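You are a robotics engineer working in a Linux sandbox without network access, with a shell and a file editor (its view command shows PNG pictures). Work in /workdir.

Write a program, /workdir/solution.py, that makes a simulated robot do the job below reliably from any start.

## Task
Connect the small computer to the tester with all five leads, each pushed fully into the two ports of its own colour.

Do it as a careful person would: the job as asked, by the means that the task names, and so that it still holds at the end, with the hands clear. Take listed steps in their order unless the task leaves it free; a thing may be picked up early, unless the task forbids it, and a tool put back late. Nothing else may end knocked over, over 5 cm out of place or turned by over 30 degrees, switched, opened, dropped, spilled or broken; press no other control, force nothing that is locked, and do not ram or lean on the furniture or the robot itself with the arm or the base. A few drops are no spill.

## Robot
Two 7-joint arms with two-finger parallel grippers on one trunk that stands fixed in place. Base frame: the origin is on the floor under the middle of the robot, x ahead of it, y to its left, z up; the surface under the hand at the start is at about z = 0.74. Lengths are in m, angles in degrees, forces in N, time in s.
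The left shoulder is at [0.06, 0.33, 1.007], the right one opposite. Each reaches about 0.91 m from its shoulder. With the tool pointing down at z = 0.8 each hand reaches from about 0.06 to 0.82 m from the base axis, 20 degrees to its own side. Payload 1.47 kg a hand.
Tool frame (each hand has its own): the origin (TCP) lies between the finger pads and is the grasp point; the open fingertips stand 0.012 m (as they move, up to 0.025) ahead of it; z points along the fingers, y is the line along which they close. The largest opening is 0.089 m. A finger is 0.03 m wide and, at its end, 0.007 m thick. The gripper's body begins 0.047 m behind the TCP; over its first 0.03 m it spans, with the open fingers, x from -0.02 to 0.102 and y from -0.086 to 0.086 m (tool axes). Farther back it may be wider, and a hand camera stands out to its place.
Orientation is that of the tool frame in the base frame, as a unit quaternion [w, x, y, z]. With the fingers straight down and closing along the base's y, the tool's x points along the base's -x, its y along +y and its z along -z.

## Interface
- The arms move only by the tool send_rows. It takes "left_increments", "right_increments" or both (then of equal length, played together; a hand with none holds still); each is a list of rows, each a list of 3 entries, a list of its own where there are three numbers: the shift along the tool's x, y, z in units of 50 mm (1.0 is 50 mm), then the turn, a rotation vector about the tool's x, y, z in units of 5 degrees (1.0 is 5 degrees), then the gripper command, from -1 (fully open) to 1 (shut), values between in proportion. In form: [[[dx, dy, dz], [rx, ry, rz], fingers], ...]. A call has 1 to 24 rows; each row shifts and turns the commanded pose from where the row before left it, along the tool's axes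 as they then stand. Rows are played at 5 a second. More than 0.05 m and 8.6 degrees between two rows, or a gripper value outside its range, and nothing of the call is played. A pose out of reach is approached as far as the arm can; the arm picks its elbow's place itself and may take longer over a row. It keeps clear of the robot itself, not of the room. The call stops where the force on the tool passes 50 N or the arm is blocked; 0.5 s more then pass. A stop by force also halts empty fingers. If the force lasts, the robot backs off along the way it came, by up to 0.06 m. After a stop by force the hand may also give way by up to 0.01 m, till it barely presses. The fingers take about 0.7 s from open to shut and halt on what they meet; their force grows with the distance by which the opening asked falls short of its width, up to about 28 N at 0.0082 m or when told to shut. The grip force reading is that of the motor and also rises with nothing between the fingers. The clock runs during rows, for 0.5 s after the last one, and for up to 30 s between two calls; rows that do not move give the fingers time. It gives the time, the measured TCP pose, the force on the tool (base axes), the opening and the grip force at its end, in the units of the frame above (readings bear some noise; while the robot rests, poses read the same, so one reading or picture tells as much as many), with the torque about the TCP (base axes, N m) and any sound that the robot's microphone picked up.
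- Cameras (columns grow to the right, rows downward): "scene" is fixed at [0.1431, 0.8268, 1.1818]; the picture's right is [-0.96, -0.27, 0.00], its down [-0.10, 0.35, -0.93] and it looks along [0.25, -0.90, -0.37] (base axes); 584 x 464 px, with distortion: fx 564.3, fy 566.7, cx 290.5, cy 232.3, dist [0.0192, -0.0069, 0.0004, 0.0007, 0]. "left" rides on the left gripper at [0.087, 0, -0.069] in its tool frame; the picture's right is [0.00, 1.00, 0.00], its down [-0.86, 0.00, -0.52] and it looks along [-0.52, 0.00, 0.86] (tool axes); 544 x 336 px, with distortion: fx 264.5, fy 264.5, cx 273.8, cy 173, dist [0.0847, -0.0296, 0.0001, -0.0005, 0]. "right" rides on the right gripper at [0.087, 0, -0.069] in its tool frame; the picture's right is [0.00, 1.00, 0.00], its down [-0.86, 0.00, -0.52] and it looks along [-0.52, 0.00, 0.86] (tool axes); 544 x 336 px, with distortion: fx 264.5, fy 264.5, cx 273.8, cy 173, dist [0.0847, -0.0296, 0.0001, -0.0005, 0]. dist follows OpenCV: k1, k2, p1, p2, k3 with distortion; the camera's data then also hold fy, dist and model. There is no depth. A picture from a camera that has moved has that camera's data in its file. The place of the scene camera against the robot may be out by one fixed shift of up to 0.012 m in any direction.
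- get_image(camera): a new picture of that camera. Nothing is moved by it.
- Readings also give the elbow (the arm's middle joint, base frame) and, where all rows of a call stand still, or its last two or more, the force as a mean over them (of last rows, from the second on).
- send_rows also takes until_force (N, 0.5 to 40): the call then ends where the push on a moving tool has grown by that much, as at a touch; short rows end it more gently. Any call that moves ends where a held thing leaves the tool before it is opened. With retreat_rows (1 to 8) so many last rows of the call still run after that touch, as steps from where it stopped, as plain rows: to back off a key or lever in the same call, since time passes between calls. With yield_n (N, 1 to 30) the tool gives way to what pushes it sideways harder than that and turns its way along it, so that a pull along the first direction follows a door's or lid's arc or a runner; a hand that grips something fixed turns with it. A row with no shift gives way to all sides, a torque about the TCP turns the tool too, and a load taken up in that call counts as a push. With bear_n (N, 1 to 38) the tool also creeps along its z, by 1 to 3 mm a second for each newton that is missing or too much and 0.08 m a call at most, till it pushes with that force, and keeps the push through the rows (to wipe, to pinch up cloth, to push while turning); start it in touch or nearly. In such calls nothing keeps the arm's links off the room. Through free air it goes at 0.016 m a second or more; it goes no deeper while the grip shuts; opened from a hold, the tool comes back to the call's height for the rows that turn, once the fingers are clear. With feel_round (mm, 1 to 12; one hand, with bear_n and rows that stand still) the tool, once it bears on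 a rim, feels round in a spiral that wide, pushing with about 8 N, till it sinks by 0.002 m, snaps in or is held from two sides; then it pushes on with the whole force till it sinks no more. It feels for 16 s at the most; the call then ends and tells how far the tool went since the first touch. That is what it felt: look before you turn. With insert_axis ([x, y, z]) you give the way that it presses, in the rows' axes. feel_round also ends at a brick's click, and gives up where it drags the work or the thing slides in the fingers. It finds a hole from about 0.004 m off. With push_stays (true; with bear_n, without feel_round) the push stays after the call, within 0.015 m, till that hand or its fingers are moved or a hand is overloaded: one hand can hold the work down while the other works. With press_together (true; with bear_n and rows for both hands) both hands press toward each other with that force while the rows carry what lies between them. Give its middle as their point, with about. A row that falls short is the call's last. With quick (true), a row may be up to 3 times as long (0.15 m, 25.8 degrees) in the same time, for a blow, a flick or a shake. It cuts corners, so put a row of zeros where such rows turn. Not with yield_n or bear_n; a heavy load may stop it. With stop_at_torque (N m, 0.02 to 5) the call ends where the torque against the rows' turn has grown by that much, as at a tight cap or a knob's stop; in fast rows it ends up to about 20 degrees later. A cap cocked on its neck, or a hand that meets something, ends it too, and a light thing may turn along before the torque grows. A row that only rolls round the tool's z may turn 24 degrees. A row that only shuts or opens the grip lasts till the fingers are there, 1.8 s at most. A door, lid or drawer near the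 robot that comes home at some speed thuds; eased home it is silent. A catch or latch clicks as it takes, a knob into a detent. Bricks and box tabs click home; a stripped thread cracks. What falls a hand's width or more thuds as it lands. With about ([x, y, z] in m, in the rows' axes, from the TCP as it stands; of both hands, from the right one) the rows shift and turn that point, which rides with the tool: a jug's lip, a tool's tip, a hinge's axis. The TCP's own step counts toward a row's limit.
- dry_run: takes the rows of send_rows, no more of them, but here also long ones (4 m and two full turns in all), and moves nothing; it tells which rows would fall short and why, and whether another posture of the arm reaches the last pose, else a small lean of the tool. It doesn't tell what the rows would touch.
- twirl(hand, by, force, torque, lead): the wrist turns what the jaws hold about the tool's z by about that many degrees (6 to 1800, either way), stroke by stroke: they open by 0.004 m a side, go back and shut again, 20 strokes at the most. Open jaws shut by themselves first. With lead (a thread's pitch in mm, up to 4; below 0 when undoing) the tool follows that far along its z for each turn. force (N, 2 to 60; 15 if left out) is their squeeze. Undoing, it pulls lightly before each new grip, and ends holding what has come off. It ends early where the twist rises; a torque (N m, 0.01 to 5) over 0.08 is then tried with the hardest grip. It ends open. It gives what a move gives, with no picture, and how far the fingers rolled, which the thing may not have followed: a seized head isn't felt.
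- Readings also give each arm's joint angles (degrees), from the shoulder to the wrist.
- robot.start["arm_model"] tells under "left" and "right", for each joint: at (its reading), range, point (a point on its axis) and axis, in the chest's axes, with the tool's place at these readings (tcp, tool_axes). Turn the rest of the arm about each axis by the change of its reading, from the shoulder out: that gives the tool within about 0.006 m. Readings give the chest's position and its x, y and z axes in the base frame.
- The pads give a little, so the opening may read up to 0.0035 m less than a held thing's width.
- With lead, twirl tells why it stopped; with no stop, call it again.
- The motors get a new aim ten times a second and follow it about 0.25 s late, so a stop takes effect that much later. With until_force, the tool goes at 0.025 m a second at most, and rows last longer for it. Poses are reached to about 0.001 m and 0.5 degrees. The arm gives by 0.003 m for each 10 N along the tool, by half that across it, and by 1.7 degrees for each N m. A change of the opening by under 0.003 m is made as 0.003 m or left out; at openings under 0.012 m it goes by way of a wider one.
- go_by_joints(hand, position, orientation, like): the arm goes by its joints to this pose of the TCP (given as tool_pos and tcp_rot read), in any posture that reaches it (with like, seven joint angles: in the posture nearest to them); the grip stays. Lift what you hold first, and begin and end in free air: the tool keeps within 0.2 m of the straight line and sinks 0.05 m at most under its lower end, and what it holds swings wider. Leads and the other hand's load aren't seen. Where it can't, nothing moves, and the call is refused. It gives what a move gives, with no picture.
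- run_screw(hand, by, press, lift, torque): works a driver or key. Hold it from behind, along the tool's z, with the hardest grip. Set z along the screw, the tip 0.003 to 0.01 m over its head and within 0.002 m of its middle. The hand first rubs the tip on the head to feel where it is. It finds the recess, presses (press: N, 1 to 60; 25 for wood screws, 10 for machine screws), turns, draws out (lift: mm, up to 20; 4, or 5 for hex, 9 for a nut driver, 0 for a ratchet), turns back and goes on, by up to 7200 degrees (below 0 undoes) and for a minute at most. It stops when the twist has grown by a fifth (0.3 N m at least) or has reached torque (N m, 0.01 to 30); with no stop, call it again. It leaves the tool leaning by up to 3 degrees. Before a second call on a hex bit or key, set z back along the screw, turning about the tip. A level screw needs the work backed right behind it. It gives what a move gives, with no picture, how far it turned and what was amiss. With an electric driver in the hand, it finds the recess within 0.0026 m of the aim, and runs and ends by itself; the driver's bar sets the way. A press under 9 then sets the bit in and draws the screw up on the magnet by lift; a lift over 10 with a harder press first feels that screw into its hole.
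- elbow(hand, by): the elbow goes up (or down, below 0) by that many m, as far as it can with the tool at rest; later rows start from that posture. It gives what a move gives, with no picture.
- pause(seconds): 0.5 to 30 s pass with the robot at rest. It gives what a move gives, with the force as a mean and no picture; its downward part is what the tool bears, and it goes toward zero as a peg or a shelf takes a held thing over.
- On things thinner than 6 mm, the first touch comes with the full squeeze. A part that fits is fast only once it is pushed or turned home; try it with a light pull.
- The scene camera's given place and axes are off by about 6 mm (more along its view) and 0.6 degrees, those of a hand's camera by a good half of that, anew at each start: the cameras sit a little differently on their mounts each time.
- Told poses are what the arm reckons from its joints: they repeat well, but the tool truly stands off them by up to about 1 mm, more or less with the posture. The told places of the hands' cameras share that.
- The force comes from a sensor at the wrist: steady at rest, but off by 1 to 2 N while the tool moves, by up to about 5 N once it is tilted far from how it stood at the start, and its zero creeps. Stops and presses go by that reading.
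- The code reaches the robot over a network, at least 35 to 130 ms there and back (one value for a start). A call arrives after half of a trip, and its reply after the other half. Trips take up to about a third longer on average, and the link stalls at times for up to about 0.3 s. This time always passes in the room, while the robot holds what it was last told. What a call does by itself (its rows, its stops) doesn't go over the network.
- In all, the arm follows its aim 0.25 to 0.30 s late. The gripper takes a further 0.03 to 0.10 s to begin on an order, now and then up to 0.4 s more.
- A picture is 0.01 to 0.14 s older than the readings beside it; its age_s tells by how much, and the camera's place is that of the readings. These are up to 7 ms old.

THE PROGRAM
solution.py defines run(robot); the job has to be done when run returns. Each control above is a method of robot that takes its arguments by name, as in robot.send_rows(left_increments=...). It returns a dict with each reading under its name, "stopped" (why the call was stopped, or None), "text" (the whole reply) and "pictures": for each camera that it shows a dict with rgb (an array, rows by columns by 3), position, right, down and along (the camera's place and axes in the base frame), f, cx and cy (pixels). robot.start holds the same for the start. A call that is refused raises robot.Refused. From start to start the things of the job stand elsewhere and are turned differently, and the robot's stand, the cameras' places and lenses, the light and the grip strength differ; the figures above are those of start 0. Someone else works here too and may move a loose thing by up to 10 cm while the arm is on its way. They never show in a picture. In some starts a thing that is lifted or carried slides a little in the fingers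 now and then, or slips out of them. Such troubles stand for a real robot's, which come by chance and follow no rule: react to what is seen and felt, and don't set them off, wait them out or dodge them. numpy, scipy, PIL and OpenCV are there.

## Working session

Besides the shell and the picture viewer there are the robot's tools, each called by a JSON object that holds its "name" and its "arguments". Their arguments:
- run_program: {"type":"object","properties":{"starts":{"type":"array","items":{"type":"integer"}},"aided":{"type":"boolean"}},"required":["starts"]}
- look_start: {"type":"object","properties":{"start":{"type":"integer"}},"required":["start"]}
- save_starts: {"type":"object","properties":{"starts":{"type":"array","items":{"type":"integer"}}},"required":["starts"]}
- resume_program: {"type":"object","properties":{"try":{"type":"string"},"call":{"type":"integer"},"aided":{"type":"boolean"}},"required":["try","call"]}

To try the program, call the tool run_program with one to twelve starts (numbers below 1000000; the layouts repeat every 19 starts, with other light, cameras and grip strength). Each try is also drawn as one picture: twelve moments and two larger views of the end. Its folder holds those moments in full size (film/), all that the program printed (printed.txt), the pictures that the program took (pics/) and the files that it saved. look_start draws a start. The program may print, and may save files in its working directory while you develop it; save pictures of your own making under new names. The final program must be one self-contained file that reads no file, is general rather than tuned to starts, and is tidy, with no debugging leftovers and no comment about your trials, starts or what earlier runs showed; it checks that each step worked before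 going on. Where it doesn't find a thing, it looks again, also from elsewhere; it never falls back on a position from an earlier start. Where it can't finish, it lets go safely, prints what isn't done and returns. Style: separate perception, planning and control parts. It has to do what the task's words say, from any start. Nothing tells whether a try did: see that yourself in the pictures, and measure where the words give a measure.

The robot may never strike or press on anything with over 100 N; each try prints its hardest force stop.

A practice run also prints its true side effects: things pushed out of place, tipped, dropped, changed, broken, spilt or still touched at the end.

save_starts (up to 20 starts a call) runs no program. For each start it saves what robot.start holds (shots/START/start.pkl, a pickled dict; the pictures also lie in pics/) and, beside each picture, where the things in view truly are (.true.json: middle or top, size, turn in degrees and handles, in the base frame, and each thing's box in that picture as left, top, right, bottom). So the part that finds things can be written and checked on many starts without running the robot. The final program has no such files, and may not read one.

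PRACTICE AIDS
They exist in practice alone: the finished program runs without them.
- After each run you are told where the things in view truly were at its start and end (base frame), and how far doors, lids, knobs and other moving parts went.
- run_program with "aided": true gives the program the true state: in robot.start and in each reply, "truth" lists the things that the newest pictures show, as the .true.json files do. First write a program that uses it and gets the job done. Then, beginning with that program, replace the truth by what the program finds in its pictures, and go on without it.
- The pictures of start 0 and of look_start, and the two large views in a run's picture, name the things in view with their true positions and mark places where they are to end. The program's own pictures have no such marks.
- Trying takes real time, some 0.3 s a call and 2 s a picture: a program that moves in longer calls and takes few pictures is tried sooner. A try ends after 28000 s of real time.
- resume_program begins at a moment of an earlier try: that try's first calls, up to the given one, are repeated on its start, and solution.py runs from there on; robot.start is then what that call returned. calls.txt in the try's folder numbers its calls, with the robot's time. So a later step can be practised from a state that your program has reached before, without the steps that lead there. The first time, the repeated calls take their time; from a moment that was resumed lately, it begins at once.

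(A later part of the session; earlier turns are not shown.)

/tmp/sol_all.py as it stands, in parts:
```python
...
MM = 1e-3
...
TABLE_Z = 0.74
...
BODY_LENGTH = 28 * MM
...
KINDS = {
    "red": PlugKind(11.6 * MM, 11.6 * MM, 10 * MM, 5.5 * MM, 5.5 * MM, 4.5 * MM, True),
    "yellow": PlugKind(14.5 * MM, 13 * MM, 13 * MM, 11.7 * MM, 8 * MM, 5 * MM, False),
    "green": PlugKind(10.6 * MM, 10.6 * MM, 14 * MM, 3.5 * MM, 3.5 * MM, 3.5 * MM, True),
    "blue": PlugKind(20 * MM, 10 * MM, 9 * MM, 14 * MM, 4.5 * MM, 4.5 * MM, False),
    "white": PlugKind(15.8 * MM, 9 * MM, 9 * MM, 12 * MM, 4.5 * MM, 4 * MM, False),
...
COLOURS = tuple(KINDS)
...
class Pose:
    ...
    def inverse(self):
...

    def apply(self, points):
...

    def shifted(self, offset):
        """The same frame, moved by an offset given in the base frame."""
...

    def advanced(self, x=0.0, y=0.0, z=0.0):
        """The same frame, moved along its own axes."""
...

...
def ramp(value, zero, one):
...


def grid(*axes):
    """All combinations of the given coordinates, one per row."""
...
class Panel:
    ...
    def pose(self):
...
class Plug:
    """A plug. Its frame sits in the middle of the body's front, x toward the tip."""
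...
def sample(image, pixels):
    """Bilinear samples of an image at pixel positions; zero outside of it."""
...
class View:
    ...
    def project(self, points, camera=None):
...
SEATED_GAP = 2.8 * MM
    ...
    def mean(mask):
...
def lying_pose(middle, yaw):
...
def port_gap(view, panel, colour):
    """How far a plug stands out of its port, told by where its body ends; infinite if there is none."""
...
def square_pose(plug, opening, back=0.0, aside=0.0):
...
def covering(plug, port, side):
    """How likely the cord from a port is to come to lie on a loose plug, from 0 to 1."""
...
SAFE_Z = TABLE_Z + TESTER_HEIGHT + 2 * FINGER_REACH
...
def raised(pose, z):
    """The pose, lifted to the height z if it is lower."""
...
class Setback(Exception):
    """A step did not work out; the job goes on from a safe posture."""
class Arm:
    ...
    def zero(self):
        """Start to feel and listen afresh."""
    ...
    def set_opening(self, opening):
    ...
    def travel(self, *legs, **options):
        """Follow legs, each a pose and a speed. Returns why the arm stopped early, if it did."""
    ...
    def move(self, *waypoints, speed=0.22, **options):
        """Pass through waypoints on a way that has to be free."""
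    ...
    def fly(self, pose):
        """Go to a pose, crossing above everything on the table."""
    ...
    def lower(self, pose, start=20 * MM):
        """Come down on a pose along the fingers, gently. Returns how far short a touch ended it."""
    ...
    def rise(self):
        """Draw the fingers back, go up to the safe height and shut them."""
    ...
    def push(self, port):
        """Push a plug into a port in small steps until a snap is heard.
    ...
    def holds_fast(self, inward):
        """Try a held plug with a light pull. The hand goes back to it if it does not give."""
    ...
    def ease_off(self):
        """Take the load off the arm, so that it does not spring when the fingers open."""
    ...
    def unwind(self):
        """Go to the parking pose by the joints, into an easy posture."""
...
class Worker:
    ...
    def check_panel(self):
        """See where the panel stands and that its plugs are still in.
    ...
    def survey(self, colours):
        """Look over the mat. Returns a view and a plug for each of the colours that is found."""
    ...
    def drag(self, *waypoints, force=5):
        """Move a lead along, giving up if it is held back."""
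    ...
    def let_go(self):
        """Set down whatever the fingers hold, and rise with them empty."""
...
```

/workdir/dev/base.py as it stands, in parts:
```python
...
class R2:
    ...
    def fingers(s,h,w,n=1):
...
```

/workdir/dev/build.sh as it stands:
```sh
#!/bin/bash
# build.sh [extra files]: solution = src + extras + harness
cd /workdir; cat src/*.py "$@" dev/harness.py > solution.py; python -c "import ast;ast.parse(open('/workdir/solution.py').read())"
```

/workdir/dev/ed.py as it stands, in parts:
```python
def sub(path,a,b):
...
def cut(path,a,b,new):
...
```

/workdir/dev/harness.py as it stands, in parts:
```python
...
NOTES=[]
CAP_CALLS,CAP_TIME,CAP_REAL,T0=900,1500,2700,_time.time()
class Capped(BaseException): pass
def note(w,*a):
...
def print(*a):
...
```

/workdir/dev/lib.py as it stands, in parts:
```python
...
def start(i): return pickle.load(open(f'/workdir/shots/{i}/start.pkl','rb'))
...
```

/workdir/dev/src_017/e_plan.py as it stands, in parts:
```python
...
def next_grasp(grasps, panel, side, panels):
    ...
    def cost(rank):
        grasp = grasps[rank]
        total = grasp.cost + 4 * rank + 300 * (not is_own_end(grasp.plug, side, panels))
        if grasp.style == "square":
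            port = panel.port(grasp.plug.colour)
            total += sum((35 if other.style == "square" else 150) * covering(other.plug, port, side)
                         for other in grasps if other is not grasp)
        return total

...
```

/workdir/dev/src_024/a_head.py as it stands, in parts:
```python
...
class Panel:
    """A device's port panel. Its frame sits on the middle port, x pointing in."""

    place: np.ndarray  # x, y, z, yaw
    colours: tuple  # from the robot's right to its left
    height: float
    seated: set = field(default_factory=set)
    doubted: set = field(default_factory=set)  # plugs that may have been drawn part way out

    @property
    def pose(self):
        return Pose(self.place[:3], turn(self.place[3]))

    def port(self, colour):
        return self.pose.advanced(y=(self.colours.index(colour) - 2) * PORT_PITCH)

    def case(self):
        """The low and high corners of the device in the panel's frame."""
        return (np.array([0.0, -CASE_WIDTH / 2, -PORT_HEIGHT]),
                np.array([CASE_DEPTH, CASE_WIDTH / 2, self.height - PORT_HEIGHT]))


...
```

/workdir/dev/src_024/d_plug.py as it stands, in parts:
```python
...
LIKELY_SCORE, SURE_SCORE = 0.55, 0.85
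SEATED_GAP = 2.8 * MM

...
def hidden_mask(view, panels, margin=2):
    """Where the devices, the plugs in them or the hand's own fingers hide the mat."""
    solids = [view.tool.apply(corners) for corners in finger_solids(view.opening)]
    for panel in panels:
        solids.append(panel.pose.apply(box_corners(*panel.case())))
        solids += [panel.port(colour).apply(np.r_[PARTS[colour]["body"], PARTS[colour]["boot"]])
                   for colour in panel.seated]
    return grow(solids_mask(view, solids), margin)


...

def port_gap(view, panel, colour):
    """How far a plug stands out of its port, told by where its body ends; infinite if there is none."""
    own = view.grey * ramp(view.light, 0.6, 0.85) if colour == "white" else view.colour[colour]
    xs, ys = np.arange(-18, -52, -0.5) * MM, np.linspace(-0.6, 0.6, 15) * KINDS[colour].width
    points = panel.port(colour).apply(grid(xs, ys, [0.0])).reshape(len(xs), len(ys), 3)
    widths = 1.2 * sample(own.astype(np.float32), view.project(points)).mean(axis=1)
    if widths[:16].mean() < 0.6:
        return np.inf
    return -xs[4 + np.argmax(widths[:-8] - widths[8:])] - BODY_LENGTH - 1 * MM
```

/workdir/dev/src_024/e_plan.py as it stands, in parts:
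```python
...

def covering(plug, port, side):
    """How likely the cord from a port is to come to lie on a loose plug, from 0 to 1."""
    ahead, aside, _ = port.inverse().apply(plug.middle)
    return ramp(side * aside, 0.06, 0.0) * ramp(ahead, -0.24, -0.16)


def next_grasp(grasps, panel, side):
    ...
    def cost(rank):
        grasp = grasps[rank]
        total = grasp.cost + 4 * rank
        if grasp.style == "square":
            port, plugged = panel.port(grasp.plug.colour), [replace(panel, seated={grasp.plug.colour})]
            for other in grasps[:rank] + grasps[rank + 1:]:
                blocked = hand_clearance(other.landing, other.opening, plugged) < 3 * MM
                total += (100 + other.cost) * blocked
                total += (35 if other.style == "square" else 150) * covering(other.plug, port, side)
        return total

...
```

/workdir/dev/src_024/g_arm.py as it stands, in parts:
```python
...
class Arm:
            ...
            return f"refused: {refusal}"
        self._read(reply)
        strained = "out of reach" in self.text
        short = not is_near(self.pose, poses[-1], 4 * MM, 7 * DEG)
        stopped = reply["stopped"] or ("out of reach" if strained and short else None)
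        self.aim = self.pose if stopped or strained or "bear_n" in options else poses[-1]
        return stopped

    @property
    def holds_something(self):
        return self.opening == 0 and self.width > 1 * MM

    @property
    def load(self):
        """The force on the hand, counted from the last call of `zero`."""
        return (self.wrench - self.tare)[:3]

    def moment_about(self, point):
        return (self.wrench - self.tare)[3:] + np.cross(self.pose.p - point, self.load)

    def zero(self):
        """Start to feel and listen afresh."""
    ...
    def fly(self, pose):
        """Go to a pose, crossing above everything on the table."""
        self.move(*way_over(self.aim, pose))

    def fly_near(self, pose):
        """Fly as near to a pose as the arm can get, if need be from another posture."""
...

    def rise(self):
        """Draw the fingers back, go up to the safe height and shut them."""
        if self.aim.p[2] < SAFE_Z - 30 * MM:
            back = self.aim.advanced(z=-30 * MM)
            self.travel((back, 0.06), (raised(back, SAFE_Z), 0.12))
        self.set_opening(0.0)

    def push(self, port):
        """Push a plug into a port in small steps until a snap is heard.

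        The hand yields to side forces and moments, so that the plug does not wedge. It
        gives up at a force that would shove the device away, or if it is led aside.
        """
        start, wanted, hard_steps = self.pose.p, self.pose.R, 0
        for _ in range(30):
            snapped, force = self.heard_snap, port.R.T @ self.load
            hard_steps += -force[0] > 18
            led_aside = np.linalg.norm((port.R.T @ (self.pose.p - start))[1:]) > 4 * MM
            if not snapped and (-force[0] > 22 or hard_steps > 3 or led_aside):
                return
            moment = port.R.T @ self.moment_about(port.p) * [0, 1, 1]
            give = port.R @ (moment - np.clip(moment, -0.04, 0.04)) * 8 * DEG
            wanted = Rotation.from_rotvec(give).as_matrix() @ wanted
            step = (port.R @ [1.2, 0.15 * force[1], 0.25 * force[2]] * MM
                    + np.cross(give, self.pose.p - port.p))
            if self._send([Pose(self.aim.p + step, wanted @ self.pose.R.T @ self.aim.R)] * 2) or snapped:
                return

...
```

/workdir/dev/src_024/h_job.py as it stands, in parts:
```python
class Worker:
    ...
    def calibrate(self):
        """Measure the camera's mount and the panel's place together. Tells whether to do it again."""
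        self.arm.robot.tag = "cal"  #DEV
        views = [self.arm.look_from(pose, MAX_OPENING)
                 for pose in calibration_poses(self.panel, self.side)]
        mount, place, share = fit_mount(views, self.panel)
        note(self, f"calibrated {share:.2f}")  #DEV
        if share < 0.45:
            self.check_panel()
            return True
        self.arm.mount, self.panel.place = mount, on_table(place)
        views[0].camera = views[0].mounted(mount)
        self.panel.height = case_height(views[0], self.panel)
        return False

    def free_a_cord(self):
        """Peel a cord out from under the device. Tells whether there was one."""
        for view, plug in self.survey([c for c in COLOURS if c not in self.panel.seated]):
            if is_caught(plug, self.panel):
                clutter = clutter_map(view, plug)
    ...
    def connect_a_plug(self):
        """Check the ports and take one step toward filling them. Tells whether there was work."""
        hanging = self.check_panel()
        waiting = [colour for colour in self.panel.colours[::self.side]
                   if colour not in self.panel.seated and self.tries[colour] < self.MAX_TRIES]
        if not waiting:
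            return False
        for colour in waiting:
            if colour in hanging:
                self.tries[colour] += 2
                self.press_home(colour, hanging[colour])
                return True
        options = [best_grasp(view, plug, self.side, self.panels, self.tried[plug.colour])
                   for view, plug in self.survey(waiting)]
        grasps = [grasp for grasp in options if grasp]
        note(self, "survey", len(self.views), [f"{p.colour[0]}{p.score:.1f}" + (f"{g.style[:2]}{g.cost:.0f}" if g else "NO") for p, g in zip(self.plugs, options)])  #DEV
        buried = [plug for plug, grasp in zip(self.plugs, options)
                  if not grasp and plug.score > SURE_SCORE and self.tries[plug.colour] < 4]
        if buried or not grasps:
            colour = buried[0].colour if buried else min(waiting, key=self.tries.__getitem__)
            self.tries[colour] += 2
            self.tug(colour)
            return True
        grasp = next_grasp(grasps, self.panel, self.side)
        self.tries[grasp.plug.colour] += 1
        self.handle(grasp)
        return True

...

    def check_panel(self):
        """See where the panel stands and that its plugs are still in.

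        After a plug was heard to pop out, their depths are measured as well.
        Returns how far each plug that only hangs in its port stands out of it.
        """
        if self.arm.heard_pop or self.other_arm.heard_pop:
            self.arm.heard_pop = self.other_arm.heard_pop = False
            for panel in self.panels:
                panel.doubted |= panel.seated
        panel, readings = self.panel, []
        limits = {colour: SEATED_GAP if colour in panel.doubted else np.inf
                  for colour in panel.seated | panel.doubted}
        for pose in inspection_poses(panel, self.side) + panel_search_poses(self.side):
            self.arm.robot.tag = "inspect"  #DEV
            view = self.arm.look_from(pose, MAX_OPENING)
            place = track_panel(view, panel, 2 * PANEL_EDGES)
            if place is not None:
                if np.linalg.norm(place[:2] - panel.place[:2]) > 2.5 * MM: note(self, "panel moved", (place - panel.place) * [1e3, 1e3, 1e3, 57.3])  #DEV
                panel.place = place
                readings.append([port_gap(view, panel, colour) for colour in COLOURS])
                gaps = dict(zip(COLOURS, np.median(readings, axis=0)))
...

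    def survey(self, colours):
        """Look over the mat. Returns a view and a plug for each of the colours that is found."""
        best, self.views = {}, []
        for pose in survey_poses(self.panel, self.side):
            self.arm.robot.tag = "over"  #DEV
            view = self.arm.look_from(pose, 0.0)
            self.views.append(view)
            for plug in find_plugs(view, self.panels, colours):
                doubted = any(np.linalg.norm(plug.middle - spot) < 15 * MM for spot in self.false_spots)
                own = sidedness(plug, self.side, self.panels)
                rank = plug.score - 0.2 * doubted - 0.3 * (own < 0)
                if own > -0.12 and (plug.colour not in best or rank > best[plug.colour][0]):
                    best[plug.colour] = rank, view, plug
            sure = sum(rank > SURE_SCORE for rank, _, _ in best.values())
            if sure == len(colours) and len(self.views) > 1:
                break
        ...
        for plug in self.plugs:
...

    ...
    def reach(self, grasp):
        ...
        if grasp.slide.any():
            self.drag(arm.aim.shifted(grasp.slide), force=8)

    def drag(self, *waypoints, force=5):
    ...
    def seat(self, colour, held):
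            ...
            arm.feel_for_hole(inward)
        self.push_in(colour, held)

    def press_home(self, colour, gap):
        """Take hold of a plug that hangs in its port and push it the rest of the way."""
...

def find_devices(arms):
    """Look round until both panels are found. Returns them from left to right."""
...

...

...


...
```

```bash
cd /workdir/dev; grep -h "odd gaps" ../runs/024_*/notes.txt ../runs/021_*/notes.txt | cut -c1-120 | head -30; grep -n "seated\|doubted" ../src/[b-e]*.py; cat ed.py
```

```text
 529  814 r odd gaps [-0.5  0.   6.  -0.5 -0.5] {'blue', 'white', 'yellow', 'red'}
 531  816 r odd gaps [-1.   0.5  6.5  0.  -0.5] {'blue', 'white', 'yellow', 'red'}
 539  828 r odd gaps [-0.5  0.   6.  -0.5 -0.5] {'blue', 'white', 'yellow', 'red'}
 541  830 r odd gaps [-0.5  0.5  6.5 -0.5  0. ] {'blue', 'white', 'yellow', 'red'}
 559  858 r odd gaps [-0.5  0.   6.5  0.   0. ] {'blue', 'white', 'yellow', 'red'}
 561  860 r odd gaps [-1.   0.5  7.   0.   0. ] {'blue', 'white', 'yellow', 'red'}
../src/d_plug.py:74:                   for colour in panel.seated]
../src/e_plan.py:64:    """How far points keep from the devices and from what is seated in them."""
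../src/e_plan.py:69:        for colour in panel.seated:
../src/e_plan.py:299:    if any(plug.colour in panel.seated for panel in panels):
../src/e_plan.py:320:            port, plugged = panel.port(grasp.plug.colour), [replace(panel, seated={grasp.plug.colour})]
../src/e_plan.py:369:        if plug.colour in panel.seated:
../src/e_plan.py:393:    bare = [replace(panel, seated=set())]
def sub(path,a,b):
    s=open(path).read(); assert s.count(a)==1,(path,a[:60],s.count(a)); open(path,'w').write(s.replace(a,b))
def cut(path,a,b,new):
    s=open(path).read(); i=s.index(a); j=s.index(b,i) if b else len(s); open(path,'w').write(s[:i]+new+s[j:])
A,B,C,D,E,G,H=['/workdir/src/'+f for f in 'a_head.py b_view.py c_panel.py d_plug.py e_plan.py g_arm.py h_job.py'.split()]
```

```bash
cd /workdir/dev; python - <<'E'
from ed import *
import re
for f in (A,D,E,H):
    s=open(f).read()
    s=s.replace("port, plugged = panel.port(grasp.plug.colour), [replace(panel, seated={grasp.plug.colour})]","port = panel.port(grasp.plug.colour)\n            after = [replace(panel, plugged={grasp.plug.colour})]").replace("other.opening, plugged) < 3","other.opening, after) < 3")
    s=s.replace("panel.seated","panel.plugged").replace("seated=set()","plugged=set()").replace("what is seated in them","the plugs in them")
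    open(f,'w').write(s)
cut(A,"    seated: set = field","\n    @property\n    def pose",'''    plugged: set = field(default_factory=set)  # the colours whose plugs are in their ports
    hanging: dict = field(default_factory=dict)  # how far those that are not home stand out
    latched: dict = field(default_factory=dict)  # how often those that snapped were pressed since
''')
sub(D,"SEATED_GAP = 2.8 * MM","SEATED_GAP = 1.3 * MM")
cut(D,"def port_gap(",None,'''def port_gap(view, panel, colour):
    """How far a plug stands out of its port, told by where its body ends; infinite if it is gone."""
    own = view.grey * ramp(view.light, 0.6, 0.85) if colour == "white" else view.colour[colour]
    xs, ys = np.arange(-22, -52, -0.5) * MM, np.linspace(-0.8, 0.8, 21) * KINDS[colour].width
    points = panel.port(colour).apply(grid(xs, ys, [0.0])).reshape(len(xs), len(ys), 3)
    widths = 1.6 * sample(own.astype(np.float32), view.project(points)).mean(axis=1)
    if widths[:8].mean() < 0.65:
        return np.inf
    steps = widths[:-8] - widths[8:]
    first = np.argmax(steps > min(0.12, 0.8 * steps.max()))
    return -xs[first + np.argmax(steps[first:first + 9]) + 4] - BODY_LENGTH - 1 * MM


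''')
sub(E,'''def covering(plug, port, side):
    """How likely the cord from a port is to come to lie on a loose plug, from 0 to 1."""
    ahead, aside, _ = port.inverse().apply(plug.middle)
    return ramp(side * aside, 0.06, 0.0) * ramp(ahead, -0.24, -0.16)
''','''def covering(grasp, port, side):
    """How likely the cord from a port is to come to lie in the way of a grasp, from 0 to 1."""
    ahead, aside, _ = port.inverse().apply([grasp.plug.middle, grasp.landing.p]).T
    return max(ramp(side * aside, 0.06, 0.0) * ramp(ahead, -0.24, -0.16))
''')
sub(E,"covering(other.plug, port, side)","covering(other, port, side)")
sub(G,'''        """Go to a pose, crossing above everything on the table."""
''','''        """Go to a pose, crossing above everything on the table."""
        if self.is_wound_up:
            self.unwind()
''')
cut(G,"    def rise(self):","    def push(self",'''    def rise(self):
        """Draw the fingers back, go up to the safe height and shut them.

        The hand gives way to a cord that it has hooked, so that the cord slips off.
        """
        for force in (6, 6, 10, 16):
            back = self.aim.advanced(z=-30 * MM)
            self.zero()
            if self.aim.p[2] > SAFE_Z - 30 * MM or not self.travel(
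                    (back, 0.06), (raised(back, SAFE_Z), 0.12), until_force=force):
                break
            pull = self.load * [1, 1, 0]
            print("HOOKED", self.load, self.aim.p)  #DEV
            self.travel((self.aim.shifted(40 * MM * pull / max(np.linalg.norm(pull), 2)), 0.06),
                        until_force=force + 4)
        self.set_opening(0.0)

''')
cut(H,"        hanging = self.check_panel()\n","        options = [best",'''        self.check_panel()
        waiting = [colour for colour in self.panel.open_ports[::self.side]
                   if self.tries[colour] < self.MAX_TRIES]
        if not waiting:
            return False
        for colour in waiting:
            if colour in self.panel.hanging:
                self.tries[colour] += 2
                self.press_home(colour)
                return True
''')
sub(A,'''    def port(self, colour):''','''    @property
    def open_ports(self):
        return [colour for colour in self.colours
                if colour not in self.plugged or colour in self.hanging]

    def port(self, colour):''')
cut(H,"    def check_panel(self):","        for pose in inspection_poses",'''    def check_panel(self):
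        """See where the panel stands and how deep its plugs sit.

        A plug that snapped in and has stood two more pushes is home, however it looks.
        """
        if self.arm.heard_pop or self.other_arm.heard_pop:
            self.arm.heard_pop = self.other_arm.heard_pop = False
            for panel in self.panels:
                panel.latched.clear()
        panel, readings = self.panel, []
        limits = {colour: SEATED_GAP if panel.latched.get(colour, 0) < 2 else np.inf
                  for colour in panel.plugged}
''')
cut(H,"        panel.plugged = set(limits) - out","    def survey(",'''        panel.hanging = {colour: gaps[colour] for colour in out if np.isfinite(gaps[colour])}
        panel.plugged -= out - set(panel.hanging)

''')
sub(H,'''            self.drag(arm.aim.shifted(grasp.slide), force=8)
''','''            start = arm.aim
            if arm.travel((start.shifted(grasp.slide), 0.06), until_force=8):
                way_back = start.p - arm.aim.p
                arm.move(arm.aim.shifted(way_back / max(np.linalg.norm(way_back) / 0.025, 1)))
                raise Setback(f"the {grasp.plug.colour} lead is held back")
''')
cut(H,"        self.push_in(colour, held)\n\n    def press_home",  "def find_devices",'''        self.panel.latched.pop(colour, None)
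        self.push_in(colour, held)

    def press_home(self, colour):
        """Take hold of a plug that hangs in its port and push it the rest of the way."""
        arm, kind, gap = self.arm, KINDS[colour], min(self.panel.hanging[colour], 6 * MM)
        note(self, "PRESS", colour, gap / MM)  #DEV
        lying = Plug(colour, lying_pose([0.0, 0.0, TABLE_Z + kind.height / 2], 0.0))
        held = square_pose(lying, kind.width).inverse() @ lying.pose
        tool = self.panel.port(colour).advanced(x=-gap) @ held.inverse()
        arm.opening = kind.width + 8 * MM
        arm.fly(tool.advanced(z=-40 * MM))
        if arm.lower(tool) > 3 * MM:
            raise Setback(f"something is in the way at the {colour} port")
        arm.zero()
        arm.set_opening(0.0)
        if not arm.holds_something:
            self.panel.plugged.discard(colour)
            raise Setback(f"the {colour} port is empty")
        self.push_in(colour, held)
        self.let_go()

    def push_in(self, colour, held):
        """Push a held plug on and let go of it. One that misses its port stays in the fingers."""
        arm, panel, kind = self.arm, self.panel, KINDS[colour]
        port = panel.port(colour)
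        inward = port.R[:, 0]
        for attempt in range(3):
            arm.push(port)
            note(self, "home" if arm.heard_snap else "STUCK", np.round(port.R.T @ (arm.pose.p - (port @ held.inverse()).p) / MM, 1), np.round(port.R.T @ arm.load))  #DEV
            arm.ease_off()
            missing = (port.p - (arm.pose @ held).p) @ inward
            is_wedged = colour not in panel.latched and 2 * MM < missing < kind.tip_length - 3 * MM
            if arm.heard_snap or attempt == 2 or not is_wedged:
                break
            arm.set_opening(kind.width + 4 * MM)  # lets the plug line up with its port
            arm.set_opening(0.0)
        if arm.heard_snap:
            panel.latched[colour] = 0
        elif colour in panel.latched:
            panel.latched[colour] += 1
        else:
            self.misses[colour] += 1
            if not arm.holds_fast(inward):
                back = arm.aim.shifted(-(kind.tip_length + 25 * MM) * inward)
                if not arm.travel((back, 0.025), until_force=8):
                    panel.plugged.discard(colour)
                    return
                arm.ease_off()
            note(self, "HANGS")  #DEV
        panel.plugged.add(colour)
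        arm.set_opening(kind.width + 7 * MM)
        arm.travel((arm.aim.shifted(-6 * MM * inward), 0.04))


''')
sub(H,"for panel in panels for colour in COLOURS if colour not in panel.plugged]","for panel in panels for colour in panel.open_ports]")
sub('harness.py',"900,1500,2700","1100,2000,4800")
E
grep -n "doubted\|seated\|def drag" ../src/*.py; grep -n "self.drag" ../src/*.py
```

```text
../src/h_job.py:143:                doubted = any(np.linalg.norm(plug.middle - spot) < 15 * MM for spot in self.false_spots)
../src/h_job.py:145:                rank = plug.score - 0.2 * doubted - 0.3 * (own < 0)
../src/h_job.py:210:    def drag(self, *waypoints, force=5):
../src/h_job.py:227:        self.drag(*carrying_way(arm.aim, end, self.side, held, self.panels))
../src/h_job.py:282:        self.drag(meeting, force=8)
```

```bash
cd /workdir; dev/build.sh && python -c "
import importlib.util as u; s=u.spec_from_file_location('s','solution.py'); m=u.module_from_spec(s); s.loader.exec_module(m); print('ok')"; cd dev; python g1.py 024 42 27 2>&1 | grep -v -i warn
```

```text
ok
42 l r[-0.5 0.0 -0.5] y[0.0 1.0 0.5] g[-0.5 1.0 0.0] b[-0.5 -0.5 -0.5] w[-0.5 0.0 0.0]
42 r r[-1.0 0.0 -0.5] y[0.0 0.0 0.0] g[-4.5 2.5 2.5] b[-0.5 0.5 0.5] w[-0.5 2.5 2.5]
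27 l r[-1.0 -0.5 -0.5] y[-0.5 0.5 0.5] g[-0.5 0.0 -0.5] b[-0.5 0.0 0.0] w[-1.0 -0.5 -1.0]
27 r r[-1.0 0.0 -0.5] y[0.0 0.0 0.0] g[-0.5 0.0 0.0] b[-0.5 0.0 0.0] w[-0.5 0.0 0.0]
```

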